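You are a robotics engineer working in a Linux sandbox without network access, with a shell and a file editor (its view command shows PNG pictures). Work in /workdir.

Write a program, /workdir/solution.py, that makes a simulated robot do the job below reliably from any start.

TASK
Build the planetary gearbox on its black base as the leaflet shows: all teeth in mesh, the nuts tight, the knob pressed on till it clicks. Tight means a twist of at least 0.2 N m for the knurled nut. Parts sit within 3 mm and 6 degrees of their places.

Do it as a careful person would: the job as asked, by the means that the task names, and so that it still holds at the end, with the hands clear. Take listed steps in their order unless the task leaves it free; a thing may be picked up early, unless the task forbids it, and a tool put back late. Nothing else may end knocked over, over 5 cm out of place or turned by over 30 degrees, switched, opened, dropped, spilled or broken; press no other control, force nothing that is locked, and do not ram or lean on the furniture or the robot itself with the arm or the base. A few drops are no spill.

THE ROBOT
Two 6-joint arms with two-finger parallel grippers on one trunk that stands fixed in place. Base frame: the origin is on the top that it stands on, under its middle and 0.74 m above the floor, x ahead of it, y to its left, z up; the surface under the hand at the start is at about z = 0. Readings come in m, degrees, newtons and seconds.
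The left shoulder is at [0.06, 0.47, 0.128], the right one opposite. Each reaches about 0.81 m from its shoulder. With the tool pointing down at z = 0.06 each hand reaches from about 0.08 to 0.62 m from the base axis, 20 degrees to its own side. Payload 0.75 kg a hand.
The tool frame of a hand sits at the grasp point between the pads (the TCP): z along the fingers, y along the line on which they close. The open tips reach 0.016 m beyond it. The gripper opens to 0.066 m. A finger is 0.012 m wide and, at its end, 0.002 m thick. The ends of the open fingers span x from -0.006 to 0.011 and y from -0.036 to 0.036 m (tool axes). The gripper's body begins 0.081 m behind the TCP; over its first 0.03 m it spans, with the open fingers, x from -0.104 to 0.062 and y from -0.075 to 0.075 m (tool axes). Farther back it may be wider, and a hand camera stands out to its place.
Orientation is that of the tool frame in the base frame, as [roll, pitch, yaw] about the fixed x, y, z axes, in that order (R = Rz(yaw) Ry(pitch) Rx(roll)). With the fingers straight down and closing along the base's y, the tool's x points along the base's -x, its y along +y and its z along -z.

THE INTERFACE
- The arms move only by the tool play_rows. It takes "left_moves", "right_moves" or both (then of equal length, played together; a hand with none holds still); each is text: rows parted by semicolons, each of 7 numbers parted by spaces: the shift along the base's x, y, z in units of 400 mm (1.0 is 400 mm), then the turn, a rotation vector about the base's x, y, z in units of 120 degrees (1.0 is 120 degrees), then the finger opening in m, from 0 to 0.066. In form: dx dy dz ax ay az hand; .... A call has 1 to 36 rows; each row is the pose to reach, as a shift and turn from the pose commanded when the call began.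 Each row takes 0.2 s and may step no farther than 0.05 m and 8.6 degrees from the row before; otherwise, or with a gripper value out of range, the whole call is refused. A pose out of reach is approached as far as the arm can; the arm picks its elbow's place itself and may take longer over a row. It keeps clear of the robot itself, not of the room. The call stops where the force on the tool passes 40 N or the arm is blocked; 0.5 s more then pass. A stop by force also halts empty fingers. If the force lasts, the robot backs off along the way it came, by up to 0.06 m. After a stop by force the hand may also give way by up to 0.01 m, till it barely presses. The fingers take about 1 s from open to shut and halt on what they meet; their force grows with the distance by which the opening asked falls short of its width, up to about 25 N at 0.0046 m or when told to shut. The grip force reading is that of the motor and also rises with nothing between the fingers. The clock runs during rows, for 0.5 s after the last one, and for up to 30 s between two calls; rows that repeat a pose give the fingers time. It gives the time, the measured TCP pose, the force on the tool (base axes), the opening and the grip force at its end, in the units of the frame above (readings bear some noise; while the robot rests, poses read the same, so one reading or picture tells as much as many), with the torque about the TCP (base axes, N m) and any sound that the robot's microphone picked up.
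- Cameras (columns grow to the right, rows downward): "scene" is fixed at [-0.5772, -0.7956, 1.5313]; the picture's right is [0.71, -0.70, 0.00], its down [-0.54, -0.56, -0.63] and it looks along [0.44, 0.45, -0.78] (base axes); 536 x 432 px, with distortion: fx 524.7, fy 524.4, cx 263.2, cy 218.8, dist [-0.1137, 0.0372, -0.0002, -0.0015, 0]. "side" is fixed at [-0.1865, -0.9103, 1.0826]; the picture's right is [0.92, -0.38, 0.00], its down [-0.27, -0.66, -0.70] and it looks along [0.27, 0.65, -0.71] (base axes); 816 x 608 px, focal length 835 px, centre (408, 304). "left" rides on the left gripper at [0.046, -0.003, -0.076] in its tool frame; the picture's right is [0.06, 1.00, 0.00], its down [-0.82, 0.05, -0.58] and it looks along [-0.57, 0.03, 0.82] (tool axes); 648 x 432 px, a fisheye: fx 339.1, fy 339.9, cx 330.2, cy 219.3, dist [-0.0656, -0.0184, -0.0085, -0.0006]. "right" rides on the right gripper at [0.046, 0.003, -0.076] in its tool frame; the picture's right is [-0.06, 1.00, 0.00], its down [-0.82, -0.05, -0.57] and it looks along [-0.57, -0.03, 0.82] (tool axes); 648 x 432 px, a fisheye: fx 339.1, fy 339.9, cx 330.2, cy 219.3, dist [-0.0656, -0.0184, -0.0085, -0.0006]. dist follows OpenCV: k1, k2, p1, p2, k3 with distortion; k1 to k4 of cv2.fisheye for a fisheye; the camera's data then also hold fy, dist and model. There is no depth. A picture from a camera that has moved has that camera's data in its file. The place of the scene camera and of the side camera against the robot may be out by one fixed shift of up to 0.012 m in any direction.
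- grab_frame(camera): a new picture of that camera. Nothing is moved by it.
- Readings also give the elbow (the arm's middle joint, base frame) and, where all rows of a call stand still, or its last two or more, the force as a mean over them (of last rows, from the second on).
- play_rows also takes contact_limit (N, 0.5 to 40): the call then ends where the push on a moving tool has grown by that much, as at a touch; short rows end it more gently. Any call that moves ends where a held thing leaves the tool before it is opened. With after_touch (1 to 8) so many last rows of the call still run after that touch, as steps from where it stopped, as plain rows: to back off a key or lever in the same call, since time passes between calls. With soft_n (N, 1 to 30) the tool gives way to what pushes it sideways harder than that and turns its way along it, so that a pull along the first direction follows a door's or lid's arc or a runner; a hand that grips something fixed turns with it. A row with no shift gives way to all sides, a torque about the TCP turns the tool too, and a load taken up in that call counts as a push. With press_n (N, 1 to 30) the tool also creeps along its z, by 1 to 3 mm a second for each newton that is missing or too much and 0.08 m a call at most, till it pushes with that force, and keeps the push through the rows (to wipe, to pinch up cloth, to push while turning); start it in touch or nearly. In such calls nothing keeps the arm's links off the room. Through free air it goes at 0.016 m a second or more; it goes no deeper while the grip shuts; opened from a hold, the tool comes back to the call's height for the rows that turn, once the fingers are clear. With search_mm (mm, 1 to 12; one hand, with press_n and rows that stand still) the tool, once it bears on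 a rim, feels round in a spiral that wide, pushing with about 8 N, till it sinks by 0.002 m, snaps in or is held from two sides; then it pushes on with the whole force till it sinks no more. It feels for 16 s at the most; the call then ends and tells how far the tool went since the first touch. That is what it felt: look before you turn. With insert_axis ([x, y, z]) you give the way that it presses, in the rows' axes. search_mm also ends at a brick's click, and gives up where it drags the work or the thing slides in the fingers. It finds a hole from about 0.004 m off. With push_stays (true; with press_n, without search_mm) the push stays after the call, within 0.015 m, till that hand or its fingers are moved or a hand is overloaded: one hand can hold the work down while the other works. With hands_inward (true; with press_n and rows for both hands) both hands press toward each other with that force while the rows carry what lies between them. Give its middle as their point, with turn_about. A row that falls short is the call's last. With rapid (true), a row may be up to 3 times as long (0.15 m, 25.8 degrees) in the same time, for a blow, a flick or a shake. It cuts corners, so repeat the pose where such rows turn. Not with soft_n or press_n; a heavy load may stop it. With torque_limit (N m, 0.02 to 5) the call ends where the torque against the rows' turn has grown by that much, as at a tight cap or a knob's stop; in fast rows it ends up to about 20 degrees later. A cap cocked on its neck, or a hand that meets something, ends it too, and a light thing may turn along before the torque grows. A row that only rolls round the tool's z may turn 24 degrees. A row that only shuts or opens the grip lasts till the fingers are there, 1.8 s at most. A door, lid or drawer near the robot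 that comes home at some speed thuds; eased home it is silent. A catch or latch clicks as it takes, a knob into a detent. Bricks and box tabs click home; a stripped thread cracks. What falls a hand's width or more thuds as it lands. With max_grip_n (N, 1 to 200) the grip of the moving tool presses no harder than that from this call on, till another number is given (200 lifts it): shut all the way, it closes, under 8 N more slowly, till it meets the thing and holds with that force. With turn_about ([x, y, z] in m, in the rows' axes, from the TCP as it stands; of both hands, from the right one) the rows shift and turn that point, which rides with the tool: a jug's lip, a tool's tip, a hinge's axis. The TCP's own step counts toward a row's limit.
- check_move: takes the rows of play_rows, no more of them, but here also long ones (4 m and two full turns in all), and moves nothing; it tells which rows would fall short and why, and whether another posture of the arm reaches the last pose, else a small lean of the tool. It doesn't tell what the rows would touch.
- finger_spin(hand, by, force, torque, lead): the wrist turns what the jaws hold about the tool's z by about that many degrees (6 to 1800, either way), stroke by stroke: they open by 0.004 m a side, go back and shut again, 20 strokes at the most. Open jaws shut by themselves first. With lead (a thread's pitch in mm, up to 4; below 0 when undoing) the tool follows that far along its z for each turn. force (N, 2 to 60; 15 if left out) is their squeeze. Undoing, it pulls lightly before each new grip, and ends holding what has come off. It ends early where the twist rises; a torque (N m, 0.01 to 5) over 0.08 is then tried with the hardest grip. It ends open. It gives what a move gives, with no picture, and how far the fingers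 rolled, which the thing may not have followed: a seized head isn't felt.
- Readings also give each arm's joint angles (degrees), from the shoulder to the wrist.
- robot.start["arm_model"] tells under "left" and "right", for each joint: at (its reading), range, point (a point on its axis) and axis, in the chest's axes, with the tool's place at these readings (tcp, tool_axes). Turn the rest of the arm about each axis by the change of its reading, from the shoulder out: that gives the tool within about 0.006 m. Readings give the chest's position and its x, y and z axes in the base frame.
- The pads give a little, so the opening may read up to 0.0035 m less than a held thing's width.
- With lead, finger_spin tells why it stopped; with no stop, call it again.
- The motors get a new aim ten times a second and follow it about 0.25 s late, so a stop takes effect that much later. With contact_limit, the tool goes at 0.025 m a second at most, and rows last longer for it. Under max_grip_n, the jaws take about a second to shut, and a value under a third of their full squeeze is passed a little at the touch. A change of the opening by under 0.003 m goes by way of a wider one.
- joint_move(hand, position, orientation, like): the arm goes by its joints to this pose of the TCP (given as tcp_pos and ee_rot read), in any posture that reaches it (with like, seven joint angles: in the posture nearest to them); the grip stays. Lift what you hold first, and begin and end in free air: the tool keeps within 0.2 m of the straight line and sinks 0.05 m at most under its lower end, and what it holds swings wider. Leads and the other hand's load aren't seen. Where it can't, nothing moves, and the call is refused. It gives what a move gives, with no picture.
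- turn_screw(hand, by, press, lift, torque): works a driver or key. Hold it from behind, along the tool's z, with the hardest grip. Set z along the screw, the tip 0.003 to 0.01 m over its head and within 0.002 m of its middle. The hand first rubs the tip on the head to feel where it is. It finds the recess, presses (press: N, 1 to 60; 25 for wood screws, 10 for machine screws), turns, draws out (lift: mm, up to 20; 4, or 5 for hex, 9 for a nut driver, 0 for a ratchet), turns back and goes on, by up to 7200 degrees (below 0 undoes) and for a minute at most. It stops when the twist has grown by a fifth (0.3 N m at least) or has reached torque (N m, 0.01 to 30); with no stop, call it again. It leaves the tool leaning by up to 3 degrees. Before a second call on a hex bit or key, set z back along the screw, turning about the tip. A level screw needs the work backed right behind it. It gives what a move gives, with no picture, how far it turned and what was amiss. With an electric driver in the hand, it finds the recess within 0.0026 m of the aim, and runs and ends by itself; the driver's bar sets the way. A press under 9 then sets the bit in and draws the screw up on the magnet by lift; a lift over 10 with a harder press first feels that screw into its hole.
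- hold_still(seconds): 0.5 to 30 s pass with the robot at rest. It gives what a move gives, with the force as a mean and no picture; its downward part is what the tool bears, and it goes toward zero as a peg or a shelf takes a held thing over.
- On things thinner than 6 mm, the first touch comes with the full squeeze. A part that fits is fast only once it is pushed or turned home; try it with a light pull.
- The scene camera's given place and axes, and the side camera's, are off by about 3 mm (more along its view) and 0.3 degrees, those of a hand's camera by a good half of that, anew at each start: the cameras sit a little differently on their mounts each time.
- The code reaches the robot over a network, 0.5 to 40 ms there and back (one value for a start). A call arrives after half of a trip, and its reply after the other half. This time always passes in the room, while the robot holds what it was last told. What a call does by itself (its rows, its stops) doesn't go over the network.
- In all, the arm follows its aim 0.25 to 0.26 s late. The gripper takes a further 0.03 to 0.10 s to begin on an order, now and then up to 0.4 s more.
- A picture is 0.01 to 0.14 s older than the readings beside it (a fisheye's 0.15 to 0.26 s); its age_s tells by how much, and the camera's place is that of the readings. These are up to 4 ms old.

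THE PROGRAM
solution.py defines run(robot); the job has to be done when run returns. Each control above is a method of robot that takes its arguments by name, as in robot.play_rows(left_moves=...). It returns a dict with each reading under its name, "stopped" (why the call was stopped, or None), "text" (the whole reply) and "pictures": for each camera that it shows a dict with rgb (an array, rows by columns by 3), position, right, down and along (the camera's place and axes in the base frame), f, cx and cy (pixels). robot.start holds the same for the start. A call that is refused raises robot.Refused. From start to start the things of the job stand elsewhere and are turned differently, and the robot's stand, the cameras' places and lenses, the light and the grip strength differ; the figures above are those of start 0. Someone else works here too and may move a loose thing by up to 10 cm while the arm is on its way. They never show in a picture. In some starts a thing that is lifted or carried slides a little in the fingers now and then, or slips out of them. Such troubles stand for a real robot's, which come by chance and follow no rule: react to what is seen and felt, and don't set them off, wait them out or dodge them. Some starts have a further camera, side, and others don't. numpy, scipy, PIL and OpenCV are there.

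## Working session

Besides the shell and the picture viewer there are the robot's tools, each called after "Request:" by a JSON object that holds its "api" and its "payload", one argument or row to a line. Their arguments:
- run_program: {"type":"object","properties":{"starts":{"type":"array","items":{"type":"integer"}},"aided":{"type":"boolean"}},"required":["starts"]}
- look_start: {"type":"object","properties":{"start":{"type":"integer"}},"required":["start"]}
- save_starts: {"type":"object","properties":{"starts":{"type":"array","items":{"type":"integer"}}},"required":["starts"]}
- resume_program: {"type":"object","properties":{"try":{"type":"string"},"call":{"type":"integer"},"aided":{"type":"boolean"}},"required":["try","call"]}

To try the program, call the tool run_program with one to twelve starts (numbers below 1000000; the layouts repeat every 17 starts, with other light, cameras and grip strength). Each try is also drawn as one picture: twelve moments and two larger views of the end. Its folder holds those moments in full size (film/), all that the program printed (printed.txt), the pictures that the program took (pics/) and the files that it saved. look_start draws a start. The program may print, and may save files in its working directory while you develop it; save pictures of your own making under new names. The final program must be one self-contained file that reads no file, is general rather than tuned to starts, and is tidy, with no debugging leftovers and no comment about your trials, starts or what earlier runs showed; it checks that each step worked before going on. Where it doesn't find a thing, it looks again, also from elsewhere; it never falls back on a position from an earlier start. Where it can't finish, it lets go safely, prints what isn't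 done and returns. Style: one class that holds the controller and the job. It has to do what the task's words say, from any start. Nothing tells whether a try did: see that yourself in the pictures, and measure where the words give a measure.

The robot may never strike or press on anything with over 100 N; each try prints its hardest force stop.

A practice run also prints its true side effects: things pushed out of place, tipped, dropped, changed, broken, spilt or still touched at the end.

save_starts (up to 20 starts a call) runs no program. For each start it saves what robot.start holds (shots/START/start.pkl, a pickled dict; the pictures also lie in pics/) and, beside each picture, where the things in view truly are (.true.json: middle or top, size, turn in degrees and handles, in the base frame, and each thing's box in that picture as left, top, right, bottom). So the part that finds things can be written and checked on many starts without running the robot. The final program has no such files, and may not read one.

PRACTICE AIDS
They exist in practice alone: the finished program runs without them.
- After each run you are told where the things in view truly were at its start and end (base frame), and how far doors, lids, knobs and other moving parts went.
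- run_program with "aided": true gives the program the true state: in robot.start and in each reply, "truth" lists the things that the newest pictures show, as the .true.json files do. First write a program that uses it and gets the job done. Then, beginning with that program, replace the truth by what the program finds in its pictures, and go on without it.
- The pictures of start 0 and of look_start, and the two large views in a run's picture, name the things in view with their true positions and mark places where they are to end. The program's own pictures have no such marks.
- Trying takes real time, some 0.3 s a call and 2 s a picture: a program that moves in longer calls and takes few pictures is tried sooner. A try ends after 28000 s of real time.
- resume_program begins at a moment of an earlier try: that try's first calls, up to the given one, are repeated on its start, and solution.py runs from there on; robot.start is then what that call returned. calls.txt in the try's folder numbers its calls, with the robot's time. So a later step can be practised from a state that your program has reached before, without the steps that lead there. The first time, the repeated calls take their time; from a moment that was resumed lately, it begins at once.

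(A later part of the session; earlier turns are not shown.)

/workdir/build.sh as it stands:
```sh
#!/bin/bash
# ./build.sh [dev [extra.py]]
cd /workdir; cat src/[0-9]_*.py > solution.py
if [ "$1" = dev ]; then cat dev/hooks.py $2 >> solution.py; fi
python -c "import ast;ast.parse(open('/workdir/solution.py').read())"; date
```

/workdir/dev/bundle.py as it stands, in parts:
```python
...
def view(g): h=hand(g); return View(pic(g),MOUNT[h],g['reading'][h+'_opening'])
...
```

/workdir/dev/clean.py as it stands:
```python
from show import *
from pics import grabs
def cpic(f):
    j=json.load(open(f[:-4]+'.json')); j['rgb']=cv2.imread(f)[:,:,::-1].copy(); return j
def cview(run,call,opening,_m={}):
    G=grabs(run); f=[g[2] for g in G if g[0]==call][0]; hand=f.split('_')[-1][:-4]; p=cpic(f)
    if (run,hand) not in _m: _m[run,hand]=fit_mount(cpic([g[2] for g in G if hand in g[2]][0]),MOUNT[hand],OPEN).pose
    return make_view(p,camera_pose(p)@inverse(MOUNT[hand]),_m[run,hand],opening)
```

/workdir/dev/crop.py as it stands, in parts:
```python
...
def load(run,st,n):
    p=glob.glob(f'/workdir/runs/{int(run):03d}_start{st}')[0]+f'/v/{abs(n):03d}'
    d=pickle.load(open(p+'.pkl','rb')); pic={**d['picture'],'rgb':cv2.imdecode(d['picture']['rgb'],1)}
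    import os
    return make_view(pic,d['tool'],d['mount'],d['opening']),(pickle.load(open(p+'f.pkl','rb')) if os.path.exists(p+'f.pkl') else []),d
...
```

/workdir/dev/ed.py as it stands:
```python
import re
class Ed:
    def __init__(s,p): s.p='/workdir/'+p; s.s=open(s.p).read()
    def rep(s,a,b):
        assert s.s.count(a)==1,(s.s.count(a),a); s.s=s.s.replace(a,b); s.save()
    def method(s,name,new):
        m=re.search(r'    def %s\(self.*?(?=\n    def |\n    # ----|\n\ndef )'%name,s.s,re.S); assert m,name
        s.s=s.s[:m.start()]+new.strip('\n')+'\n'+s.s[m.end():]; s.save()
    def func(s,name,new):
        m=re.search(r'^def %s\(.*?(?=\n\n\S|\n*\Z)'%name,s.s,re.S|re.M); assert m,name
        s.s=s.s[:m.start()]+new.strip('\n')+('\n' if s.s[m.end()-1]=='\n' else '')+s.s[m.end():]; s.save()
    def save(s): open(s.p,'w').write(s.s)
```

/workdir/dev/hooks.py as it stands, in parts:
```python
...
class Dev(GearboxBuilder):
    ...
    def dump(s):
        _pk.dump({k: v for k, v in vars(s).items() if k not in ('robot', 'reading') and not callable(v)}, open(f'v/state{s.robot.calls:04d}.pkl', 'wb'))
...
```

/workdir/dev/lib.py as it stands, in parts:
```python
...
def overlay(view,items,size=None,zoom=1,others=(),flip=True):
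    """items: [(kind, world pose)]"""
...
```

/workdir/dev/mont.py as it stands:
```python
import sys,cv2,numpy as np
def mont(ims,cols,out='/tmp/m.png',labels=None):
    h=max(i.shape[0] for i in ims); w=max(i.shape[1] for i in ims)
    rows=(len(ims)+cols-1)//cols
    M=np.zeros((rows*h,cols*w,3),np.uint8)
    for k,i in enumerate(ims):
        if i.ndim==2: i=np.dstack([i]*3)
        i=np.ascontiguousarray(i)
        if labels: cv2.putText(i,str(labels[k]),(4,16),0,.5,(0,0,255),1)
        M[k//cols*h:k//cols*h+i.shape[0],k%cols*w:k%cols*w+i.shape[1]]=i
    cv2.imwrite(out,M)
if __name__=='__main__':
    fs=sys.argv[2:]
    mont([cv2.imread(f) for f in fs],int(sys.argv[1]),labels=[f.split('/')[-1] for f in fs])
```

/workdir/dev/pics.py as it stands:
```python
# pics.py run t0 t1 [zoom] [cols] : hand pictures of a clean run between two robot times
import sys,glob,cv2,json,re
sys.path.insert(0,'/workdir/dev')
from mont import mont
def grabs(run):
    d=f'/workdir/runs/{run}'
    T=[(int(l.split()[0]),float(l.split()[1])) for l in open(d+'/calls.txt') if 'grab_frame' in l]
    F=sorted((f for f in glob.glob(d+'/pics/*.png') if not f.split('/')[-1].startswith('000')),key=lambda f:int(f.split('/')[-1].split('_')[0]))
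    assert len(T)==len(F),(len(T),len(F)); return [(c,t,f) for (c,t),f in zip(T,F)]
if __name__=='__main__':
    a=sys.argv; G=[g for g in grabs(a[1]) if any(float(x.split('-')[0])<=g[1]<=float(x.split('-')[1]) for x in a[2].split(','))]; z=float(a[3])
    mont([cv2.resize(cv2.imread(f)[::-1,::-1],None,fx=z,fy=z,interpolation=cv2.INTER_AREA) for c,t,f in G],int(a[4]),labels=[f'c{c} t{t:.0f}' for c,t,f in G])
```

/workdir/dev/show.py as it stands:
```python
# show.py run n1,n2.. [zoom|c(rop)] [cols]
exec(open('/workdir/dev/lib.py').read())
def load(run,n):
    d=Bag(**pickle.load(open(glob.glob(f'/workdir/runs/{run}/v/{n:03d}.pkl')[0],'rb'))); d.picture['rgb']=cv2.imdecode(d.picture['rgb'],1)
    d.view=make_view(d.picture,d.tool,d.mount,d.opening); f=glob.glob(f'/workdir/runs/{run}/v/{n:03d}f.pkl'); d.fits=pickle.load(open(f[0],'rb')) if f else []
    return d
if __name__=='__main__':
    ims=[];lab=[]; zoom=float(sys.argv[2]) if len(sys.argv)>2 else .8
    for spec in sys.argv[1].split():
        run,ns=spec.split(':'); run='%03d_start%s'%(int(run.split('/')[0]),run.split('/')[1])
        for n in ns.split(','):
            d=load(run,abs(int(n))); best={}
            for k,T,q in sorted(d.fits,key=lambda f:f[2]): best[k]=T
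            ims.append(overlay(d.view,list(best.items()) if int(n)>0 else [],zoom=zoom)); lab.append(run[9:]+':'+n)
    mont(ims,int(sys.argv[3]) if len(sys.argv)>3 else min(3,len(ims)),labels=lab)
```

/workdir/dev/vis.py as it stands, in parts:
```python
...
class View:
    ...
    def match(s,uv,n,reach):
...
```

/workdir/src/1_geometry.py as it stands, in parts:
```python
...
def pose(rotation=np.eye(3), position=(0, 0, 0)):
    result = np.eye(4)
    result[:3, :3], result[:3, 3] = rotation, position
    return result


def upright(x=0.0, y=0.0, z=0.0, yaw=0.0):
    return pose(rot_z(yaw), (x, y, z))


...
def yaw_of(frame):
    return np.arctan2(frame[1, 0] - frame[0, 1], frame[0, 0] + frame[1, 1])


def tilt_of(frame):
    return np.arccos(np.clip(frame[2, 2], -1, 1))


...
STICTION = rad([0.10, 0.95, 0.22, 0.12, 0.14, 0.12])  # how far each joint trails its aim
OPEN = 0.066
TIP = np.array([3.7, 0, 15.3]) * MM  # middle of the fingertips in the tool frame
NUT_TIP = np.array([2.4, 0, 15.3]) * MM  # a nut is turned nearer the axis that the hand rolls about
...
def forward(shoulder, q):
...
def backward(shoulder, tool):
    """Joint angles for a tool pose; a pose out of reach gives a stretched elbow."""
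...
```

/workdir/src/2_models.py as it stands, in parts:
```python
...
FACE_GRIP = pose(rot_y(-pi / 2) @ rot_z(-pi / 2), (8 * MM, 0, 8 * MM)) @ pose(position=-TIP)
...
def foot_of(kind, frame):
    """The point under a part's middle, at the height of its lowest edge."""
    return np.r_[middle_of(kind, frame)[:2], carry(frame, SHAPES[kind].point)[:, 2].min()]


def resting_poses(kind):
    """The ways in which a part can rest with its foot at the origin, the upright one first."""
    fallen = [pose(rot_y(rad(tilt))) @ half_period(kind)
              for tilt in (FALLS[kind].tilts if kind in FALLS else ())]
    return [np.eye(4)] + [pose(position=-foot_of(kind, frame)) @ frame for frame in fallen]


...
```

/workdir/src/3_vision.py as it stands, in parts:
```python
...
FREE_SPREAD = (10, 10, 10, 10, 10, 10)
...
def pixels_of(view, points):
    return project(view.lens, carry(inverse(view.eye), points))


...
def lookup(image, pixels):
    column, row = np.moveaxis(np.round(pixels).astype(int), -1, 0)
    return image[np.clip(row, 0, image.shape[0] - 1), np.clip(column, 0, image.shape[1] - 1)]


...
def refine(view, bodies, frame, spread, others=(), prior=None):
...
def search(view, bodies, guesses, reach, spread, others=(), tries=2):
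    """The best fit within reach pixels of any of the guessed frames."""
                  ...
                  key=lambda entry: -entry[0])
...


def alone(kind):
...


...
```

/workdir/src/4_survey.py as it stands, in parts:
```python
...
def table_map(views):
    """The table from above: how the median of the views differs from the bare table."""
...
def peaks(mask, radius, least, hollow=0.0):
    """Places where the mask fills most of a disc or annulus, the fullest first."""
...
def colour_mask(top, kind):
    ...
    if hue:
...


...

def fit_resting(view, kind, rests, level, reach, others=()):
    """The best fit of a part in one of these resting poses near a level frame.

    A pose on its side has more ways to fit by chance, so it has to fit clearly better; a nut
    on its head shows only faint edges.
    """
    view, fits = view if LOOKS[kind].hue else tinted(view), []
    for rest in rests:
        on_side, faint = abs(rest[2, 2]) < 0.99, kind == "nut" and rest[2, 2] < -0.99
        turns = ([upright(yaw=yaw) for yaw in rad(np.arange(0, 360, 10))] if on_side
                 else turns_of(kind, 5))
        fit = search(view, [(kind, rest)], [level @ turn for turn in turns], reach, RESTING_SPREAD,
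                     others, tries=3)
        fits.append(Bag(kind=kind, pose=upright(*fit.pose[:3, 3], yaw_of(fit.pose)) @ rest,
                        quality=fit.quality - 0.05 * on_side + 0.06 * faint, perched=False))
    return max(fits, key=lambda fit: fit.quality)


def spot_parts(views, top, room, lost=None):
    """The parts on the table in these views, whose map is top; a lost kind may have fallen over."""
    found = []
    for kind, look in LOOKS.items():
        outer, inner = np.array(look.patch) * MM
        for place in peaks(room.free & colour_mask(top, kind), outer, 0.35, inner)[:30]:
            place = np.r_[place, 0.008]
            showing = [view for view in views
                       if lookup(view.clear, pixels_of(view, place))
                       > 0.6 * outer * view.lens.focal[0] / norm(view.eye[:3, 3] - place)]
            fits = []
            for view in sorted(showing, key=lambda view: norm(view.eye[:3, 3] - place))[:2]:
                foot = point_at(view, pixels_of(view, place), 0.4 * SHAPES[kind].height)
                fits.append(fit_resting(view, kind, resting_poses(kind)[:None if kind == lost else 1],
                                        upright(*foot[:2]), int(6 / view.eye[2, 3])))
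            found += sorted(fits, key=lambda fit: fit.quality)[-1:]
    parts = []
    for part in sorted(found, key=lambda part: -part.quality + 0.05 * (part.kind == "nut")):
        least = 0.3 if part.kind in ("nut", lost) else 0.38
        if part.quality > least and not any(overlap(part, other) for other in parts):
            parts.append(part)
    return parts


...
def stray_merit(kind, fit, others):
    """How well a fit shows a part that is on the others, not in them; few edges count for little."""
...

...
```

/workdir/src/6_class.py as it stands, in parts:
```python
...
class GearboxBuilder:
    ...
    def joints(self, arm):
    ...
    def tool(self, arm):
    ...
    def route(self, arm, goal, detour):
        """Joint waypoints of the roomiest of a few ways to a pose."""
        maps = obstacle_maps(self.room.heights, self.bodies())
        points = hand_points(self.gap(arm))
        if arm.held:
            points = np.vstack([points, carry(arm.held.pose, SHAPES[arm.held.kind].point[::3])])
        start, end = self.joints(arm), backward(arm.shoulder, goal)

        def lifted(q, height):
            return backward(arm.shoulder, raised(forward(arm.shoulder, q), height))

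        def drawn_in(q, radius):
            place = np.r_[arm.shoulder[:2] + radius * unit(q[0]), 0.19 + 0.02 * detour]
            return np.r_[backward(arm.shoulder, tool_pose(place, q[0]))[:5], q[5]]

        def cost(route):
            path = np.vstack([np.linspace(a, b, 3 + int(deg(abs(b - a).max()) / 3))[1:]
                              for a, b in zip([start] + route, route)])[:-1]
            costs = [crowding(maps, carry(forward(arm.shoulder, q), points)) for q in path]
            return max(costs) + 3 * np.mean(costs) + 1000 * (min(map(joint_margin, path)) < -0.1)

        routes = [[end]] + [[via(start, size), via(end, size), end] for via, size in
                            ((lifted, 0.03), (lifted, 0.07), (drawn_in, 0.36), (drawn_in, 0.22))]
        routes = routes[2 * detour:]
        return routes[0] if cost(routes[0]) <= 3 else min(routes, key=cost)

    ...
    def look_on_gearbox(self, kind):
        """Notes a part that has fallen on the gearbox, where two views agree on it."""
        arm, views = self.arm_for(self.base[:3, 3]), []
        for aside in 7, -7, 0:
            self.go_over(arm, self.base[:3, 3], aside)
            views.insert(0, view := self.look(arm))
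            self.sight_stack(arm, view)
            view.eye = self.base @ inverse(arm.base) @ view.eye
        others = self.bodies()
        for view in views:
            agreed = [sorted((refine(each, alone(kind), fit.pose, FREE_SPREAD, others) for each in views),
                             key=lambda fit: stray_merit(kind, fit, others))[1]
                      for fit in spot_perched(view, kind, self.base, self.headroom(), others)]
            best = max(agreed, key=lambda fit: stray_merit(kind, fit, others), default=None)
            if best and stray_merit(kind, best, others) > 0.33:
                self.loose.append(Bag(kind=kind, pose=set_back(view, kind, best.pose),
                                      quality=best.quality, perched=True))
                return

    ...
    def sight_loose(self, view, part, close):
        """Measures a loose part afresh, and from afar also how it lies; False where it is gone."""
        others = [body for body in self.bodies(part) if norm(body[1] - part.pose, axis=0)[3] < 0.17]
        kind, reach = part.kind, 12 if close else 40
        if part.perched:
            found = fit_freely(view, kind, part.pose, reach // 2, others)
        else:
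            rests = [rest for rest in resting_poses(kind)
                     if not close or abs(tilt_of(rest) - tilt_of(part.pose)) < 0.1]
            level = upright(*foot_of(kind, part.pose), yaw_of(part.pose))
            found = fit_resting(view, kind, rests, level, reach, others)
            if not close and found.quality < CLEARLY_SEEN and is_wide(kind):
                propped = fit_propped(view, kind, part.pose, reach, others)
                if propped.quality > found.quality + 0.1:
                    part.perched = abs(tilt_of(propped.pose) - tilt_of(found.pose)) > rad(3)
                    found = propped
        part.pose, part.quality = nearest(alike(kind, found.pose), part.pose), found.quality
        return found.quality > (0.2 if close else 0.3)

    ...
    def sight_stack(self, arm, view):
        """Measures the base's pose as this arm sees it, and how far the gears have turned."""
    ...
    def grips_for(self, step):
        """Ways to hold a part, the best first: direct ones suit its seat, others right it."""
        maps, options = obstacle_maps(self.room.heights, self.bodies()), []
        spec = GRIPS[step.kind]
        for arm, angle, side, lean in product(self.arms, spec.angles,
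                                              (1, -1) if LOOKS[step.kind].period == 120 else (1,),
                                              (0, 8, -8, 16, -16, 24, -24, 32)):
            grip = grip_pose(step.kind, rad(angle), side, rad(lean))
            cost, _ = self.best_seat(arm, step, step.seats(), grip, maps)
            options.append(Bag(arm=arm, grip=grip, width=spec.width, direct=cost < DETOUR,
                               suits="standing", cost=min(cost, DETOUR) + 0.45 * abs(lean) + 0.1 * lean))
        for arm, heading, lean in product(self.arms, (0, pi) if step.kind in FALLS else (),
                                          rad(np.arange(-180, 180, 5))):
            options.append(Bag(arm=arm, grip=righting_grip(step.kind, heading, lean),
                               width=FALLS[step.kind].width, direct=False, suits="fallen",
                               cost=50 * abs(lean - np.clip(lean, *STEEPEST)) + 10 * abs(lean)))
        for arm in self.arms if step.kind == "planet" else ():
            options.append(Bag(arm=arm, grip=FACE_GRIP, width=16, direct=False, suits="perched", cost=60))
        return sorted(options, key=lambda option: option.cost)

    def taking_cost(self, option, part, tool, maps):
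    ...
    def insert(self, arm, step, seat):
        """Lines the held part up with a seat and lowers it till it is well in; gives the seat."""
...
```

```bash
cd /workdir && grep -v "^ *\. " runs/032_start110/dev.txt | awk '/fit_part t=9[0-9][0-9]/{p=1} p' | cut -c1-130 | head -48; echo ======; grep -v "^ *\. " runs/032_start41/dev.txt | awk '/fit_part t=[89][0-9][0-9]/{p=1} p' | grep -v "INT pick" | cut -c1-130 | head -44; grep -B6 -A3 "!! .*force" runs/032_start41/dev.txt | cut -c1-230
```

```text
 fit_part t=943 c=629 nut
  =hunt[62] bu kn mi nu ou pl pl pl pl pl pl su
  =plan left cost 13 from [37.2 270.7] lean -24 q [-94   5 131  -1  66  -3] tilt0 True
  pick t=1013 c=691 left nut
   =sight_loose q- [-1.1 1.6 15.8]r[-0.1 -180.0 -0.0] z-0.2 tilt180
   !!INT pick 1029.8 the nut has moved
  let_go t=1030 c=697 left
  =plan left cost 162 from [36.2 272.3] lean 140 q [-112   14  126   14   76   14] tilt180 False
  pick t=1035 c=700 left nut
   =sight_loose q- [0.5 0.5 -0.1]r[0.0 -0.0 -1.3] z-0.4 tilt180
   =sight_loose q- [-0.8 0.2 -0.4]r[-0.0 0.0 3.2] z-0.7 tilt180
   =settle[2] [-0.2 -0.8 -0.2]r[-0.0 -0.1 -0.1]
   =fingers[1] 16.0 -> 24.8 29.4N [-0.3 -0.1 -0.0]
   =sight_held #99 q0.39/138 [0.1 0.2 4.1]r[-0.5 12.4 -0.1] gap 24.8
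  let_go t=1055 c=716 left
   =open_place [387.1 126.1 29.9] lean 152 q [ -59   22  108   57   40 -101]
  =look_for[3] bu kn mi nu@90? ou pl pl pl pl pl pl su
  =plan left cost 78 from [399.8 131.8] lean 50 q [-60  23 109  58  41  73] tilt90 False
  pick t=1082 c=731 left nut
   =sight_loose q- [-8.4 -1.6 3.0]r[2.1 -90.0 -0.0] z0.0 tilt180
   !!INT pick 1091.5 the nut is not where it was
  let_go t=1092 c=735 left
  =look_for[3] bu kn mi nu@90? ou pl pl pl pl pl pl su
  =plan left cost 69 from [399.7 131.6] lean -65 q [-54  23 102  29  43 -73] tilt90 False
  pick t=1102 c=741 left nut
   =sight_loose q- [-1.7 -0.8 -0.4]r[0.0 -0.0 -0.1] z-0.4 tilt90
   =sight_loose q- [1.1 0.2 -0.8]r[0.0 0.0 -0.4] z-1.2 tilt90
   =settle[1] [-0.6 -0.7 -0.9]r[-0.3 0.1 0.0]
   =fingers[1] 16.0 -> 23.2 32.0N [0.4 -0.1 0.2]
   =sight_held #105 q0.48/100 [-0.5 0.1 1.2]r[-0.1 -0.8 -0.1] gap 23.2
  let_go t=1120 c=755 left
   =open_place [282.3 285.0 29.5] lean -66 q [-40  32  97   0 100   0]
  =look_for[3] bu kn mi nu ou pl pl pl pl pl pl su
  =plan left cost 13 from [276.3 290.7] lean -24 q [-41  17 113   1  72   2] tilt0 True
  pick t=1141 c=766 left nut
   =sight_loose q- [-0.5 0.2 15.9]r[110.9 -141.8 0.0] z-0.2 tilt180
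   !!INT pick 1147.1 the nut has moved
  let_go t=1147 c=770 left
  =plan left cost 161 from [275.8 290.9] lean 140 q [-36  27 103  -4  88  -5] tilt180 False
  pick t=1152 c=773 left nut
   =sight_loose q- [-1.1 0.4 -0.2]r[0.0 0.0 -3.0] z-0.4 tilt180
   =sight_loose q- [0.1 -0.2 -0.3]r[-0.0 -0.0 2.4] z-0.6 tilt180
   =settle[7] [0.9 0.4 -0.3]r[-0.1 -0.1 -0.0]
   =fingers[1] 16.0 -> 23.5 32.4N [-1.0 1.3 0.6]
   =sight_held #110 q0.36/131 [-1.8 0.1 1.7]r[-0.4 0.4 -0.1] gap 23.5
  let_go t=1176 c=791 left
   =open_place [387.0 126.1 25.9] lean 141 q [ -59   23  108   57   40 -102]
  =look_for[3] bu kn mi nu@90? ou pl pl pl pl pl pl su
======
 fit_part t=897 c=642 nut
  =hunt[62] bu kn mi nu ou pl pl pl pl pl pl su
  =plan left cost 13 from [26.0 269.0] lean -24 q [-99   5 131   2  66   4] tilt0 True
  pick t=966 c=704 left nut
   =sight_loose q- [-0.8 0.8 16.0]r[-48.0 -173.5 0.0] z-0.1 tilt180
  let_go t=983 c=711 left
  =plan left cost 161 from [25.2 269.8] lean 140 q [-94  17 122  -2  80  -2] tilt180 False
  pick t=988 c=714 left nut
   =sight_loose q- [-0.4 0.5 -16.4]r[-61.5 169.2 0.0] z-0.5 tilt0
  let_go t=994 c=718 left
  =plan left cost 93 from [24.8 270.4] lean -24 q [-110    2  135   12   63   21] tilt0 True
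  pick t=999 c=721 left nut
   =sight_loose q- [-0.0 -1.0 16.0]r[-137.1 -116.6 0.0] z-0.5 tilt180
  let_go t=1005 c=725 left
  =plan left cost 241 from [24.8 269.4] lean 140 q [-108   16  124   10   78   10] tilt180 False
  pick t=1010 c=728 left nut
   =sight_loose q- [0.0 0.6 -16.4]r[179.1 18.1 -0.0] z-0.9 tilt0
  let_go t=1017 c=732 left
  =plan left cost 173 from [24.9 270.0] lean -24 q [-90   4 132  -7  65 -11] tilt0 True
  pick t=1021 c=735 left nut
   =sight_loose q- [0.2 -0.3 16.0]r[50.1 -172.9 -0.0] z-0.9 tilt180
  let_go t=1030 c=742 left
  =hunt[61] bu kn mi nu ou pl pl pl pl pl pl su
  =plan left cost 14 from [25.9 269.6] lean -24 q [-81   1 136 -15  62 -26] tilt0 True
  pick t=1102 c=806 left nut
   =sight_loose q- [-0.7 0.4 15.9]r[128.2 -126.3 -0.0] z-0.1 tilt180
  let_go t=1120 c=814 left
  =plan left cost 162 from [25.2 270.0] lean 140 q [-81  14 126 -14  76 -14] tilt180 False
  pick t=1125 c=817 left nut
   =sight_loose q- [-0.4 0.3 -16.4]r[-163.8 -74.7 0.0] z-0.5 tilt0
  let_go t=1133 c=821 left
  =plan left cost 94 from [24.8 270.4] lean -24 q [-119   -3  143   24   56   40] tilt0 True
  pick t=1138 c=824 left nut
   =sight_loose q- [-0.1 -1.2 16.0]r[-179.6 -11.3 0.0] z-0.5 tilt180
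  let_go t=1149 c=831 left
  =plan left cost 242 from [24.8 269.2] lean 140 q [-122   10  133   25   70   22] tilt180 False
  pick t=1154 c=834 left nut
   =sight_loose q- [0.3 0.6 -16.4]r[146.7 -104.3 -0.0] z-1.0 tilt0
  let_go t=1163 c=839 left
  =plan left cost 175 from [25.1 269.8] lean -24 q [-74  -3 144 -25  55 -42] tilt0 True
  pick t=1168 c=842 left nut
   =sight_loose q- [-0.4 0.5 -0.2]r[0.0 -0.0 -0.0] z-1.2 tilt0
   =sight_loose q- [0.1 -0.0 -0.8]r[0.0 0.0 -0.0] z-2.0 tilt0
   =settle[7] [0.6 0.2 0.3]r[0.1 -0.1 -0.3]
  =insert[6] True
  inspect t=1215 c=877 left nut
   =sight_stack #126 q0.55/1853 [0.0 -0.1 -0.0]r[-0.3 -0.0 -0.1]
   =sight_seated[2] #126 q0.53/160 [0.0 0.0 5.7]r[-0.5 0.9 -0.0]
  =inspect[2] #126 q0.53/160 [0.0 0.0 5.7]r[-0.5 0.9 -0.0]
  screw t=1216 c=879 nut
   !! play_rows 1217.4 stopped in row 5 (left hand): the force on the tool passed its limit at 40 N
   =roll[2] -49 True [409.9 -39.8 128.1] ax[-0.7 0.3] q5 -49.9 gap 39.8 T[-0.06, 0.06, -0.01] F[-2.5, -3.0, -0.7] [([0.316, -0.106, 0.092], -21.0, 0), ([0.413, -0.05, 0.099], -59.0, 0), ([0.315, 0.006, 0.092], 69.0, 0)]
   =sight_stack #127 q0.53/1855 [0.5 -0.6 0.2]r[0.0 0.1 -0.1]
   =sight_seated[2] #127 q0.55/155 [0.2 0.1 6.3]r[-1.1 1.4 -2.9]
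```

```bash
cd /workdir && grep -B22 "!! .*force" runs/032_start41/dev.txt | grep -E "carry_over|plan|^ *\. " | cut -c1-200; sed -n 136,142p src/2_models.py; cd dev; cat > t_x.py <<'E'
from clean import *
ims=[];lab=[]
for run,ns in ('032_start110',[96,97,98,107,108,109]),('032_start41',range(80,124)):
    for n in ns:
        d=load(run,n)
        if d.tool[2,3]>.09 or d.held: continue
        c=[p for p in d.loose if p.kind=='nut']
        if not c or len(ims)>=24: continue
        part=min(c,key=lambda p:norm(p.pose[:2,3]-d.tool[:2,3])); lv=upright(*foot_of('nut',part.pose),yaw_of(part.pose)); R=resting_poses('nut')
        F=[fit_resting(d.view,'nut',[r],lv,40) for r in R]
        print(run,n,['%.2f/%.1f'%(f.quality,foot_of('nut',f.pose)[2]*1e3) for f in F],deg(np.arccos((d.view.eye[2,3]-.01)/norm(d.view.eye[:3,3]-lv[:3,3]-[0,0,.01]))).round())
        for f in F[0],F[3]: ims.append(overlay(d.view,[('nut',f.pose)],size=190)); lab.append(f'{n} {f.quality:.2f}')
mont(ims,8,labels=lab)
E
python t_x.py
```

```text
  =plan left cost 175 from [25.1 269.8] lean -24 q [-74  -3 144 -25  55 -42] tilt0 True
  =carry_over[2] [-58  46  41  10  74 151]
    . [-0.4 0.1 4.8] p [-3.4 4.4 22.7] F [14.2 -24.9 5.2]
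    . [-0.5 0.3 4.4] p [-0.2 -0.0 0.0] F [-15.9 23.8 4.6]
         *[bore(0, 6, 4.43, at=at) for at in STUDS]],
        [drum(6, 18, 15.9), bore(6, 18, 6.3)]),
    "nut": solid(
        [drum(0, 7, 8.2, trust=0.6), bore(0, 7, 5, trust=0)],
        [drum(6, 15.5, 13, trust=0.3), bore(0, 16, 4.06)],
        [wall((14, 15.5), (circle(6, 34), circle(13, 34)), 0.25), bore(14, 15, 5, trust=0)]),
    "knob": solid(
032_start110 96 ['0.37/-0.5', '0.20/-0.0', '0.12/-0.1', '0.52/-0.2'] 2.0
032_start110 97 ['0.31/-0.7', '0.19/-0.3', '0.20/-0.3', '0.36/-0.4'] 10.0
032_start110 98 ['0.50/-1.2', '0.22/-0.6', '0.17/-0.4', '0.34/-0.7'] 14.0
032_start110 107 ['0.46/-0.4', '0.20/-0.1', '0.14/-0.1', '0.51/-0.2'] 2.0
032_start110 108 ['0.33/-0.6', '0.21/-0.2', '0.15/-0.3', '0.35/-0.4'] 10.0
032_start110 109 ['0.48/-1.3', '0.24/-0.6', '0.22/-0.4', '0.33/-0.6'] 13.0
032_start41 92 ['0.44/-0.5', '0.19/0.1', '0.14/-0.1', '0.53/-0.1'] 2.0
032_start41 93 ['0.48/-0.5', '0.25/-0.1', '0.17/-0.1', '0.35/-0.1'] 10.0
032_start41 94 ['0.42/-0.9', '0.16/-0.5', '0.15/-0.5', '0.45/-0.5'] 5.0
032_start41 95 ['0.51/-0.9', '0.21/-0.5', '0.17/-0.5', '0.40/-0.5'] 11.0
032_start41 96 ['0.49/-1.3', '0.23/-0.9', '0.17/-0.9', '0.52/-0.9'] 7.0
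032_start41 117 ['0.45/-0.3', '0.20/-0.1', '0.15/-0.1', '0.50/-0.1'] 2.0
```

View /tmp/m.png

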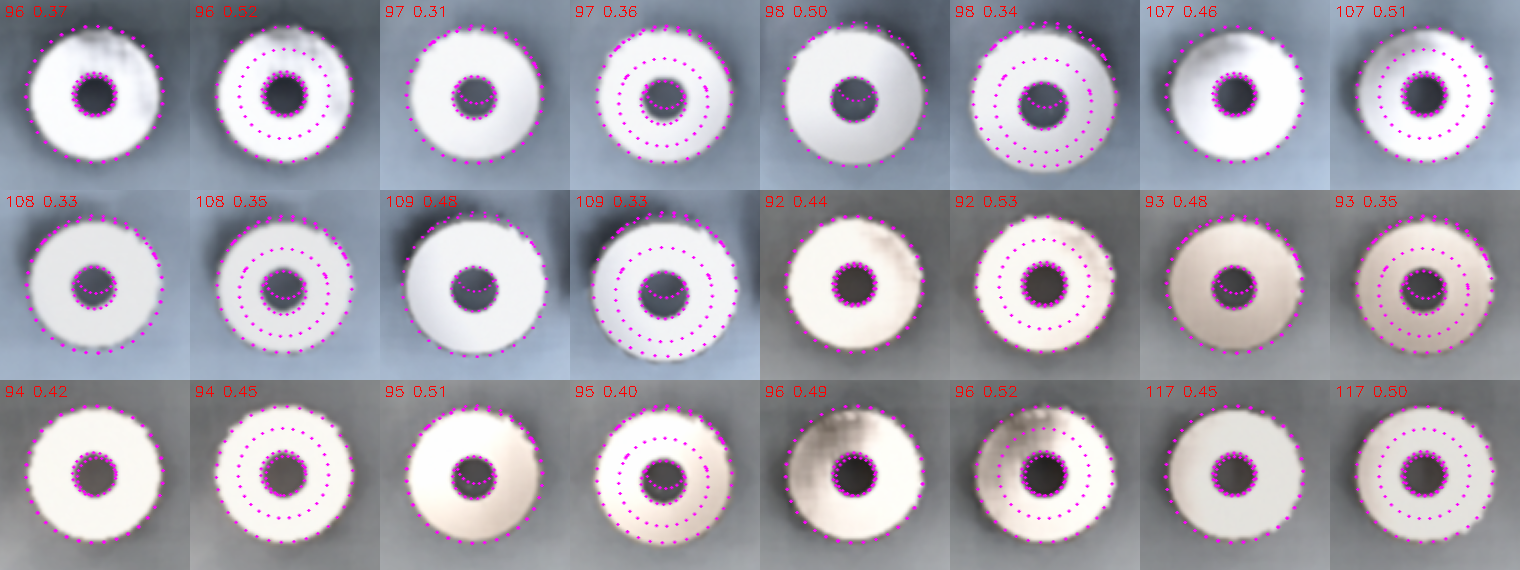

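```bash
cd /workdir/dev; cat > t_nutflip.py <<'E'
from clean import *
import re,os
from multiprocessing import Pool
def job(f):
    run=f.split('/')[-3]; n=int(f.split('/')[-1][:3]); raw=pickle.load(open(f,'rb')); out=[]
    T=[x for x in raw.get('truth') or [] if 'nut' in x['name'] and x['centre'][2]<.012 and (x['tilt']<3 or x['tilt']>177)]
    if not T or raw['held']: return []
    eye=(raw['tool']@raw['mount'])[:3,3]; d=None
    for x in T:
        c=np.array(x['centre']); dist=norm(eye-c)
        if dist>.33 or (x['tilt']<3 and dist>.17 and n%9): continue
        if d is None: d=load(run,n); top=table_map([d.view]); pk=peaks(colour_mask(top,'nut'),.014,.35,0)
        pk2=[p for p in pk if norm(p-c[:2])<.035]
        if not pk2: continue
        p=np.r_[min(pk2,key=lambda p:norm(p-c[:2])),.008]
        if lookup(d.view.clear,pixels_of(d.view,p))<.012*339/dist: continue
        R=resting_poses('nut'); F=[fit_resting(d.view,'nut',[r],upright(*p[:2]),25) for r in (R[0],R[3])]
        out.append((run,n,x['tilt']>90,p,dist,deg(np.arccos((eye-p)[2]/norm(eye-p))),F[0].quality,F[1].quality-.06))
    return out
if __name__=='__main__':
    fs=sorted(f for f in glob.glob('/workdir/runs/0[23][0-9]_*/v/[0-9][0-9][0-9].pkl'))
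    S=sum(Pool(2).map(job,fs,20),[]); S=[s for s in S if max(s[-2:])>.25]; pickle.dump(S,open('/tmp/flip.pkl','wb'))
    for inv in 0,1:
        for far in 0,1:
            print('inverted' if inv else 'upright','far' if far else 'near')
            for lo,hi in (0,8),(8,13),(13,18),(18,24),(24,32),(32,42),(42,80):
                x=np.array([s[-2]-s[-1] for s in S if s[2]==inv and (s[4]>.17)==far and lo<=s[5]<hi])
                if len(x): print(lo,hi,len(x),np.percentile(x,[0,10,50,90,100]))
E
time python t_nutflip.py
```

```text
upright near
0 8 11 [-0.09 -0.06 -0.    0.12  0.13]
8 13 9 [-0.    0.03  0.13  0.2   0.22]
13 18 6 [0.21 0.22 0.32 0.39 0.41]
18 24 42 [0.24 0.27 0.35 0.39 0.4 ]
24 32 62 [0.16 0.25 0.35 0.43 0.49]
32 42 26 [0.22 0.29 0.36 0.39 0.4 ]
42 80 28 [0.17 0.22 0.3  0.37 0.39]
upright far
13 18 2 [0.26 0.26 0.27 0.28 0.29]
24 32 7 [0.33 0.34 0.37 0.43 0.44]
32 42 38 [0.14 0.22 0.3  0.36 0.4 ]
42 80 30 [-0.03  0.1   0.23  0.34  0.38]
inverted near
8 13 7 [-0.17 -0.15 -0.05 -0.01  0.01]
13 18 3 [-0.13 -0.13 -0.11 -0.1  -0.09]
18 24 7 [-0.24 -0.23 -0.18 -0.16 -0.15]
24 32 12 [-0.3  -0.29 -0.25 -0.15 -0.1 ]
32 42 5 [-0.25 -0.24 -0.2  -0.13 -0.09]
42 80 1 [-0.13 -0.13 -0.13 -0.13 -0.13]
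inverted far
18 24 2 [-0.13 -0.12 -0.08 -0.04 -0.03]
24 32 4 [-0.18 -0.15 -0.09 -0.08 -0.08]
32 42 13 [-0.16 -0.14 -0.12 -0.05 -0.04]
real	0m46.943s
user	1m2.081s
sys	0m9.925s
```

```bash
cd /workdir && cat > /tmp/e5.py <<'E'
import sys; sys.path.insert(0,'dev')
from ed import Ed
e=Ed('src/4_survey.py')
e.rep('''def fit_resting(''','''def ends_look_alike(view, kind, place):
    """Seen from straight above, a nut on its head cannot be told from one on its foot."""
    sight = view.eye[:3, 3] - place
    return kind == "nut" and sight[2] > np.cos(rad(14)) * norm(sight)


def fit_resting(''')
e.rep('''                       > 0.6 * outer * view.lens.focal[0] / norm(view.eye[:3, 3] - place)]
''','''                       > 0.6 * outer * view.lens.focal[0] / norm(view.eye[:3, 3] - place)
                       and not (kind == lost and ends_look_alike(view, kind, place))]
''')
e=Ed('src/6_class.py')
e.rep('''            rests = [rest for rest in resting_poses(kind)
                     if not close or abs(tilt_of(rest) - tilt_of(part.pose)) < 0.1]
            level = upright(*foot_of(kind, part.pose), yaw_of(part.pose))
''','''            level = upright(*foot_of(kind, part.pose), yaw_of(part.pose))
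            as_before = close or ends_look_alike(view, kind, level[:3, 3])
            rests = [rest for rest in resting_poses(kind)
                     if not as_before or abs(tilt_of(rest) - tilt_of(part.pose)) < 0.1]
''')
E
python /tmp/e5.py; grep -B19 -A2 "!! .*force" runs/032_start41/dev.txt | cut -c1-160; sed -n 866,886p runs/032_start41/calls.txt | tr '\n' ' '
```

```text
   =sight_loose q- [0.1 -0.0 -0.8]r[0.0 0.0 -0.0] z-2.0 tilt0
   =settle[7] [0.6 0.2 0.3]r[0.1 -0.1 -0.3]
   =fingers[1] 16.0 -> 25.1 29.3N [0.1 0.4 -0.0]
   =sight_held #123 q0.60/195 [-0.0 0.2 -0.1]r[0.0 0.2 0.1] gap 25.1
  =carry_over[2] [-58  46  41  10  74 151]
  insert t=1205 c=868 left nut
   =sight_held #124 q0.61/178 [-0.0 -0.1 0.1]r[0.0 0.1 0.3] gap 25.0
   =sight_stack #124 q0.62/1179 [0.5 -0.6 -0.9]r[0.1 0.5 -0.1] part [67.2 -1.1 95.2] tilt 3.4
   lower t=1206 c=870 left
    . [-0.4 0.1 4.8] p [-3.4 4.4 22.7] F [14.2 -24.9 5.2]
    . [-0.5 0.3 4.4] p [-0.2 -0.0 0.0] F [-15.9 23.8 4.6]
   =sight_held #125 q0.64/181 [-2.2 0.0 -0.0]r[-0.5 3.1 -0.1] gap 23.1
   =sight_stack #125 q0.63/1192 [-0.0 -0.1 -0.2]r[0.1 -0.2 -0.1] part [64.5 0.7 86.4] tilt 0.6
  =insert[6] True
  inspect t=1215 c=877 left nut
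   =sight_stack #126 q0.55/1853 [0.0 -0.1 -0.0]r[-0.3 -0.0 -0.1]
   =sight_seated[2] #126 q0.53/160 [0.0 0.0 5.7]r[-0.5 0.9 -0.0]
  =inspect[2] #126 q0.53/160 [0.0 0.0 5.7]r[-0.5 0.9 -0.0]
  screw t=1216 c=879 nut
   !! play_rows 1217.4 stopped in row 5 (left hand): the force on the tool passed its limit at 40 N
   =roll[2] -49 True [409.9 -39.8 128.1] ax[-0.7 0.3] q5 -49.9 gap 39.8 T[-0.06, 0.06, -0.01] F[-2.5, -3.0, -0.7] [([0.316, -0.106, 0.092], -21.0, 0), ([0.413, 
   =sight_stack #127 q0.53/1855 [0.5 -0.6 0.2]r[0.0 0.1 -0.1]
866 1197.3 s grab_frame 867 1201.4 s play_rows 868 1205.1 s play_rows 869 1206.1 s hold_still 870 1206.1 s grab_frame 871 1208.3 s play_rows 872 1209.2 s play_rows 873 1210.2 s hold_still 874 1210.2 s grab_frame 875 1211.6 s play_rows 876 1213.3 s play_rows 877 1214.7 s play_rows 878 1215.7 s hold_still 879 1215.7 s grab_frame 880 1217.4 s play_rows 881 1221.8 s play_rows 882 1226.1 s play_rows 883 1230.2 s play_rows 884 1233.8 s play_rows 885 1235.1 s play_rows 886 1236.2 s play_rows 
```

```bash
cd /workdir && cat > dev/t_carry.py <<'E'
import re,glob,numpy as np,sys
R=[]
for f in sorted(glob.glob('runs/0[1234][0-9]_*/dev.txt')):
    if int(f[5:8])<int(sys.argv[1]): continue
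    sun=False; st=None; pl=None
    for l in open(f):
        m=re.match(r'\s*fit_part t=\S+ c=\S+ (.*)',l)
        if m:
            kind=m[1].strip(); H=125 if sun else 114
            if kind=='sun': sun=True
        m=re.search(r'=plan (\w+) .* q (\[.*?\])',l)
        if m: pl=m[1][0]+m[2]
        m=re.search(r'=settle\[(\d+)\]',l)
        if m: se=m[1]
        m=re.search(r'=carry_over\S* (.*)',l)
        if m: st=m[1]
        m=re.search(r'=sight_stack.* part \[(.*?)\] tilt (\S+)',l)
        if m and st: R.append((float(m[1].split()[2])-H,f[5:-8],kind,pl,se,st,m[2])); st=None
x=np.array([r[0] for r in R]); print(len(x),np.percentile(x,[0,1,5,25,50,75,95,100]))
for r in sorted(R)[:14]: print('%.1f'%r[0],*r[1:])
for k in sorted({r[2] for r in R}): print(k,np.percentile([r[0] for r in R if r[2]==k],[0,10,50,90]).round(1))
E
python dev/t_carry.py 19
```

```text
721 [-25.6  -16.48  -9.8   -4.3    0.     3.3    8.7   17.6 ]
-25.6 026_start13 nut l[-104    4  132    7   65   12] 5 [ -53   44   44   -8   69 -157] 4.7
-22.3 021_start15 planet l[-69 -15 150   1  53   6] 1 [ -50   29   69   -6   80 -110] 2.9
-21.9 019_start8 knob r[ 65 -11 144   0  47 -22] 5 [57 41 45  0 98  0] 4.6
-20.0 026_start5 sun r[-28 -14 146   0  47  15] 5 [53 34 58  0 88 14] 1.7
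-18.8 032_start41 nut l[-74  -3 144 -25  55 -42] 7 [-58  46  41  10  74 151] 3.4
-17.6 023_start15 planet l[-97 -13 147   0  45  28] 2 [ -50   32   63   -2   87 -104] 3.5
-17.5 023_start15 planet l[-89  -2 138  -6  59 -17] 6 [-58  41  48  11 102  50] 2.0
-16.5 021_start15 nut l[-96 -12 148   0  44 -35] 2 [-54  20  81   0  79   5] 1.2
-16.4 026_start3 nut r[-23 -17 153  -1  35   7] 1 [50 37 53 -1 81  7] 0.8
-15.8 023_start38 planet r[-25 -13 147   0  46   0] 2 [55 28 68  0 84 17] 1.3
-14.8 021_start15 nut l[-97 -12 148   0  44  50] 5 [-56  19  81   1  79   1] 1.8
-14.3 021_start15 planet l[-41   0 131   0  47  -4] 1 [-54  36  54  -3  85 -55] 3.5
-14.3 025_start2 planet r[ 61   6 124   0  48 -42] 1 [56 45 40  0 95  3] 0.5
-14.2 021_start15 nut l[-97 -13 149   0  44  23] 3 [-56  21  79   1  81   2] 1.5
bush [-12.7  -8.3  -0.4   6.4]
cover [-4.9 -1.4  2.5  9.5]
knob [-21.9  -5.3   1.9   4.9]
middle carrier [-8.5 -6.   0.5  6.9]
nut [-25.6 -11.1   0.3   5.8]
output carrier [-7.4 -5.3  2.  12.6]
planet [-22.3  -7.3  -1.1   5.6]
ring [-11.   -8.4  -2.4   4.5]
sun [-20.   -6.3   1.7   8.7]
```

```bash
cd /workdir && cat >> dev/t_carry.py <<'E'
exec(open('/workdir/dev/lib.py').read())
def Q(s): return rad(np.array(re.findall(r'-?\d+',s),float))
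def reach(s): return norm(forward(0,Q(s))[:2,3])
d=np.array([reach(r[5])-reach(r[3]) for r in R]); 
for lo in np.arange(-.15,.45,.05):
    m=(d>=lo)&(d<lo+.05)
    if m.any(): print('%.2f'%lo,m.sum(),np.percentile(x[m],[0,10,50,90,100]).round(1))
E
python dev/t_carry.py 19 | tail -12
```

```text
-0.15 16 [-2.9 -0.7  5.4  8.4  9.9]
-0.10 43 [-10.9  -2.8   3.8   8.8  10.4]
-0.05 56 [-3.6 -0.1  2.6  5.5  9.6]
0.00 80 [-4.1 -0.4  4.1  8.7 13.5]
0.05 116 [-5.  -1.7  1.8 10.4 17.6]
0.10 94 [-6.4 -4.3 -0.3  3.8 14.6]
0.15 73 [-10.3  -6.5  -0.8   6.   16.6]
0.20 77 [-16.5  -7.1  -3.3   5.9  13.2]
0.25 74 [-17.6 -12.7  -6.1  -2.3   6.5]
0.30 43 [-22.3  -8.7  -5.3  -2.8   6.8]
0.35 32 [-16.4 -10.8  -7.2  -3.    2.7]
0.40 15 [-25.6 -17.   -8.1  -1.1   2. ]
```

```bash
cd /workdir && cat > /tmp/e6.py <<'E'
import sys; sys.path.insert(0,'dev')
from ed import Ed
e=Ed('src/6_class.py')
e.rep('''        start, end = self.joints(arm), backward(arm.shoulder, goal)
''','''        start, end = self.joints(arm), backward(arm.shoulder, goal)
        before, after = (norm(forward(0, q)[:2, 3]) for q in (start, end))
        end[1] -= SAG * max(0, after - before) / after
''')
e.rep('''            agreed = [sorted((refine(each, alone(kind), fit.pose, FREE_SPREAD, others) for each in views),
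                             key=lambda fit: stray_merit(kind, fit, others))[1]
''','''            agreed = [sorted((refine(each, alone(kind), fit.pose, FREE_SPREAD, others)
                              for each in views), key=lambda fit: stray_merit(kind, fit, others))[1]
''')
e.rep('''            options.append(Bag(arm=arm, grip=FACE_GRIP, width=16, direct=False, suits="perched", cost=60))
''','''            options.append(Bag(arm=arm, grip=FACE_GRIP, width=16, direct=False, suits="perched",
                               cost=60))
''')
e=Ed('src/1_geometry.py')
e.rep('OPEN = 0.066\n','SAG = 0.05  # how far the hand may sink for each metre that it reaches out\nOPEN = 0.066\n')
E
python /tmp/e6.py; sed -n '/^def forward/,/^def jacobian/p' src/1_geometry.py; grep -h "!! " runs/0[123][0-9]_*/dev.txt | sed 's/^ *!! [a-z_]* [0-9.]* //; s/[0-9.]\+/N/g' | cut -c1-110 | sort | uniq -c | sort -rn | head -12; for f in runs/02[1-6]_*/dev.txt runs/03*/dev.txt; do grep -B1 "!! .*force" $f | cut -c1-120 | sed "s|^|${f:5:11} |"; done | head -40
```

```text
def forward(shoulder, q):
    turn = rot_z(q[0]) @ rot_y(q[1])
    elbow = shoulder + turn @ UPPER_ARM
    turn = turn @ rot_y(q[2])
    wrist = elbow + FOREARM * turn[:, 2]
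    turn = turn @ rot_z(q[3]) @ rot_y(q[4]) @ rot_z(q[5])
    return pose(turn, wrist + WRIST * turn[:, 2])


def backward(shoulder, tool):
    """Joint angles for a tool pose; a pose out of reach gives a stretched elbow."""
    wrist = tool[:3, 3] - WRIST * tool[:3, 2] - shoulder
    upper, kink = norm(UPPER_ARM), np.arctan2(UPPER_ARM[0], UPPER_ARM[2])
    span = min(norm(wrist), upper + FOREARM - 1e-9)
    waist = np.arctan2(wrist[1], wrist[0])
    lift = np.arctan2(norm(wrist[:2]), wrist[2]) - kink
    lift -= np.arccos((upper ** 2 + span ** 2 - FOREARM ** 2) / (2 * upper * span))
    elbow = pi + kink - np.arccos((upper ** 2 + FOREARM ** 2 - span ** 2) / (2 * upper * FOREARM))
    m = (rot_z(waist) @ rot_y(lift + elbow)).T @ tool[:3, :3]
    return np.array([waist, lift, elbow, np.arctan2(m[1, 2], m[0, 2]), tilt_of(m),
                     np.arctan2(m[2, 1], -m[2, 0])])


def jacobian(shoulder, q):
    452 stopped in row N (right hand): the force on the tool passed its limit at N N
    181 stopped in row N (right hand): the torque grew by the amount asked
    126        !! ['stops so far: N, the hardest at N N']
     78 stopped in row N (left hand): the torque grew by the amount asked
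     41 stopped in row N (left hand): the force on the tool passed its limit at N N
     38 right hand out of reach: row N (row N: the arm is stretched; short by N m and N degrees)
     36 right hand out of reach: row N (row N: the arm would meet the robot's body; short by N m and N degrees)
     27 left hand out of reach: row N (row N: the arm would meet the robot's body; short by N m and N degrees)
     26 None ["left hand out of reach, approached as far as the arm can: row N (row N: the arm would meet the robot's 
     20 stopped in row N (left hand): the force on the tool passed its limit at N N (the readings are from after the s
     16 heard: snap
     14 stopped in row N (right hand): the arm was blocked (hand on something outside)
021_start15     . [-9.6 2.0 20.9] p [15.3 5.7 -7.3] F [-6.4 1.5 32.9]
021_start15     !! play_rows 237.7 stopped in row 3 (left hand): the force on the tool passed its limit at 40 N
021_start15 --
021_start15     . [1.8 -1.2 63.4] p [-8.7 5.1 -7.4] F [7.6 -5.4 -0.2]
021_start15     !! play_rows 260.0 stopped in row 3 (left hand): the force on the tool passed its limit at 40 N
021_start15 --
021_start15     . [-0.7 1.1 15.0] p [0.6 -0.9 0.2] F [-0.3 -1.2 36.8]
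021_start15     !! play_rows 1151.1 stopped in row 3 (left hand): the force on the tool passed its limit at 40 N
021_start15 --
021_start15     . [0.4 -0.7 17.8] p [-0.3 0.6 -3.1] F [-3.4 2.1 37.6]
021_start15     !! play_rows 1172.2 stopped in row 3 (left hand): the force on the tool passed its limit at 41 N
021_start15 --
021_start15     . [0.4 -0.5 17.7] p [-0.3 0.5 -3.0] F [-1.9 1.8 33.0]
021_start15     !! play_rows 1193.0 stopped in row 3 (left hand): the force on the tool passed its limit at 40 N
021_start15 --
021_start15     . [0.3 -0.6 18.4] p [-0.6 0.9 -2.6] F [-14.0 18.1 29.3]
021_start15     !! play_rows 1253.2 stopped in row 3 (left hand): the force on the tool passed its limit at 40 N
021_start15 --
021_start15     . [-0.9 1.4 16.3] p [2.7 -3.4 -0.9] F [4.0 -13.3 26.0]
021_start15     !! play_rows 1333.3 stopped in row 3 (left hand): the force on the tool passed its limit at 40 N
021_start15 --
021_start15     . [-0.5 0.1 16.5] p [1.0 0.7 -5.0] F [-6.5 0.7 31.2]
021_start15     !! play_rows 1371.9 stopped in row 3 (left hand): the force on the tool passed its limit at 45 N
021_start15 --
021_start15     . [0.6 -0.8 16.5] p [-0.5 0.7 -3.0] F [0.1 -0.6 34.2]
021_start15     !! play_rows 1418.7 stopped in row 3 (left hand): the force on the tool passed its limit at 40 N
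021_start15 --
021_start15     . [0.1 0.5 16.8] p [-0.0 -0.4 -2.9] F [7.7 -8.0 36.3]
021_start15     !! play_rows 1499.8 stopped in row 2 (left hand): the force on the tool passed its limit at 40 N
021_start15 --
021_start15     . [0.8 -0.1 16.9] p [-0.7 -0.0 -3.0] F [9.3 -7.9 37.4]
021_start15     !! play_rows 1694.3 stopped in row 3 (left hand): the force on the tool passed its limit at 40 N
021_start15 --
021_start15     . [0.2 -0.3 17.6] p [-0.2 0.2 -2.9] F [-7.4 10.2 32.7]
021_start15     !! play_rows 1716.3 stopped in row 3 (left hand): the force on the tool passed its limit at 42 N
021_start15 --
021_start15     . [0.2 -0.1 17.3] p [-0.1 -0.0 -3.0] F [-13.6 18.1 30.9]
021_start15     !! play_rows 1736.3 stopped in row 3 (left hand): the force on the tool passed its limit at 42 N
021_start15 --
021_start15     . [0.1 -0.7 17.2] p [-0.1 0.6 -3.0] F [0.7 -6.8 32.8]
```

```bash
cd /workdir && cp -r src src_bak33 && ./build.sh dev; cat dev/brief.sh
```

```text
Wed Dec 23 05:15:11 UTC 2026
#!/bin/bash
# one line per part
for f in "$@"; do echo "== $f"; awk '
function out(){ if(k!="") printf "%s t%s c%s lean%s picks%d lowers%d stops%d %s %s\n",k,t,c,lean,p,l,st,ins,x }
/^ fit_part/{out(); k=$4; t=substr($2,3); c=substr($3,3); p=0;l=0;st=0;ins="";x="";lean=""}
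/=plan/{for(i=1;i<=NF;i++) if($i=="lean") lean=lean" "substr($2,1,1)$(i+1)}
/^ *pick t/{p++} /^ *lower t/{l++} /force on the tool passed/{st++} /!!INT/{$1="";x=x" <"$0">"} /out of reach/{x=x" OOR"} /thud/{x=x" THUD"} /=open_place/{x=x" DOWN"} /^ *tamp t/{x=x" TAMP"}
/=screw|=press/{x=x" "$1$2}
/=inspect/{$1="";ins=$0}
/Error/{x=x" "$0}
END{out()}' $f/dev.txt; done
```

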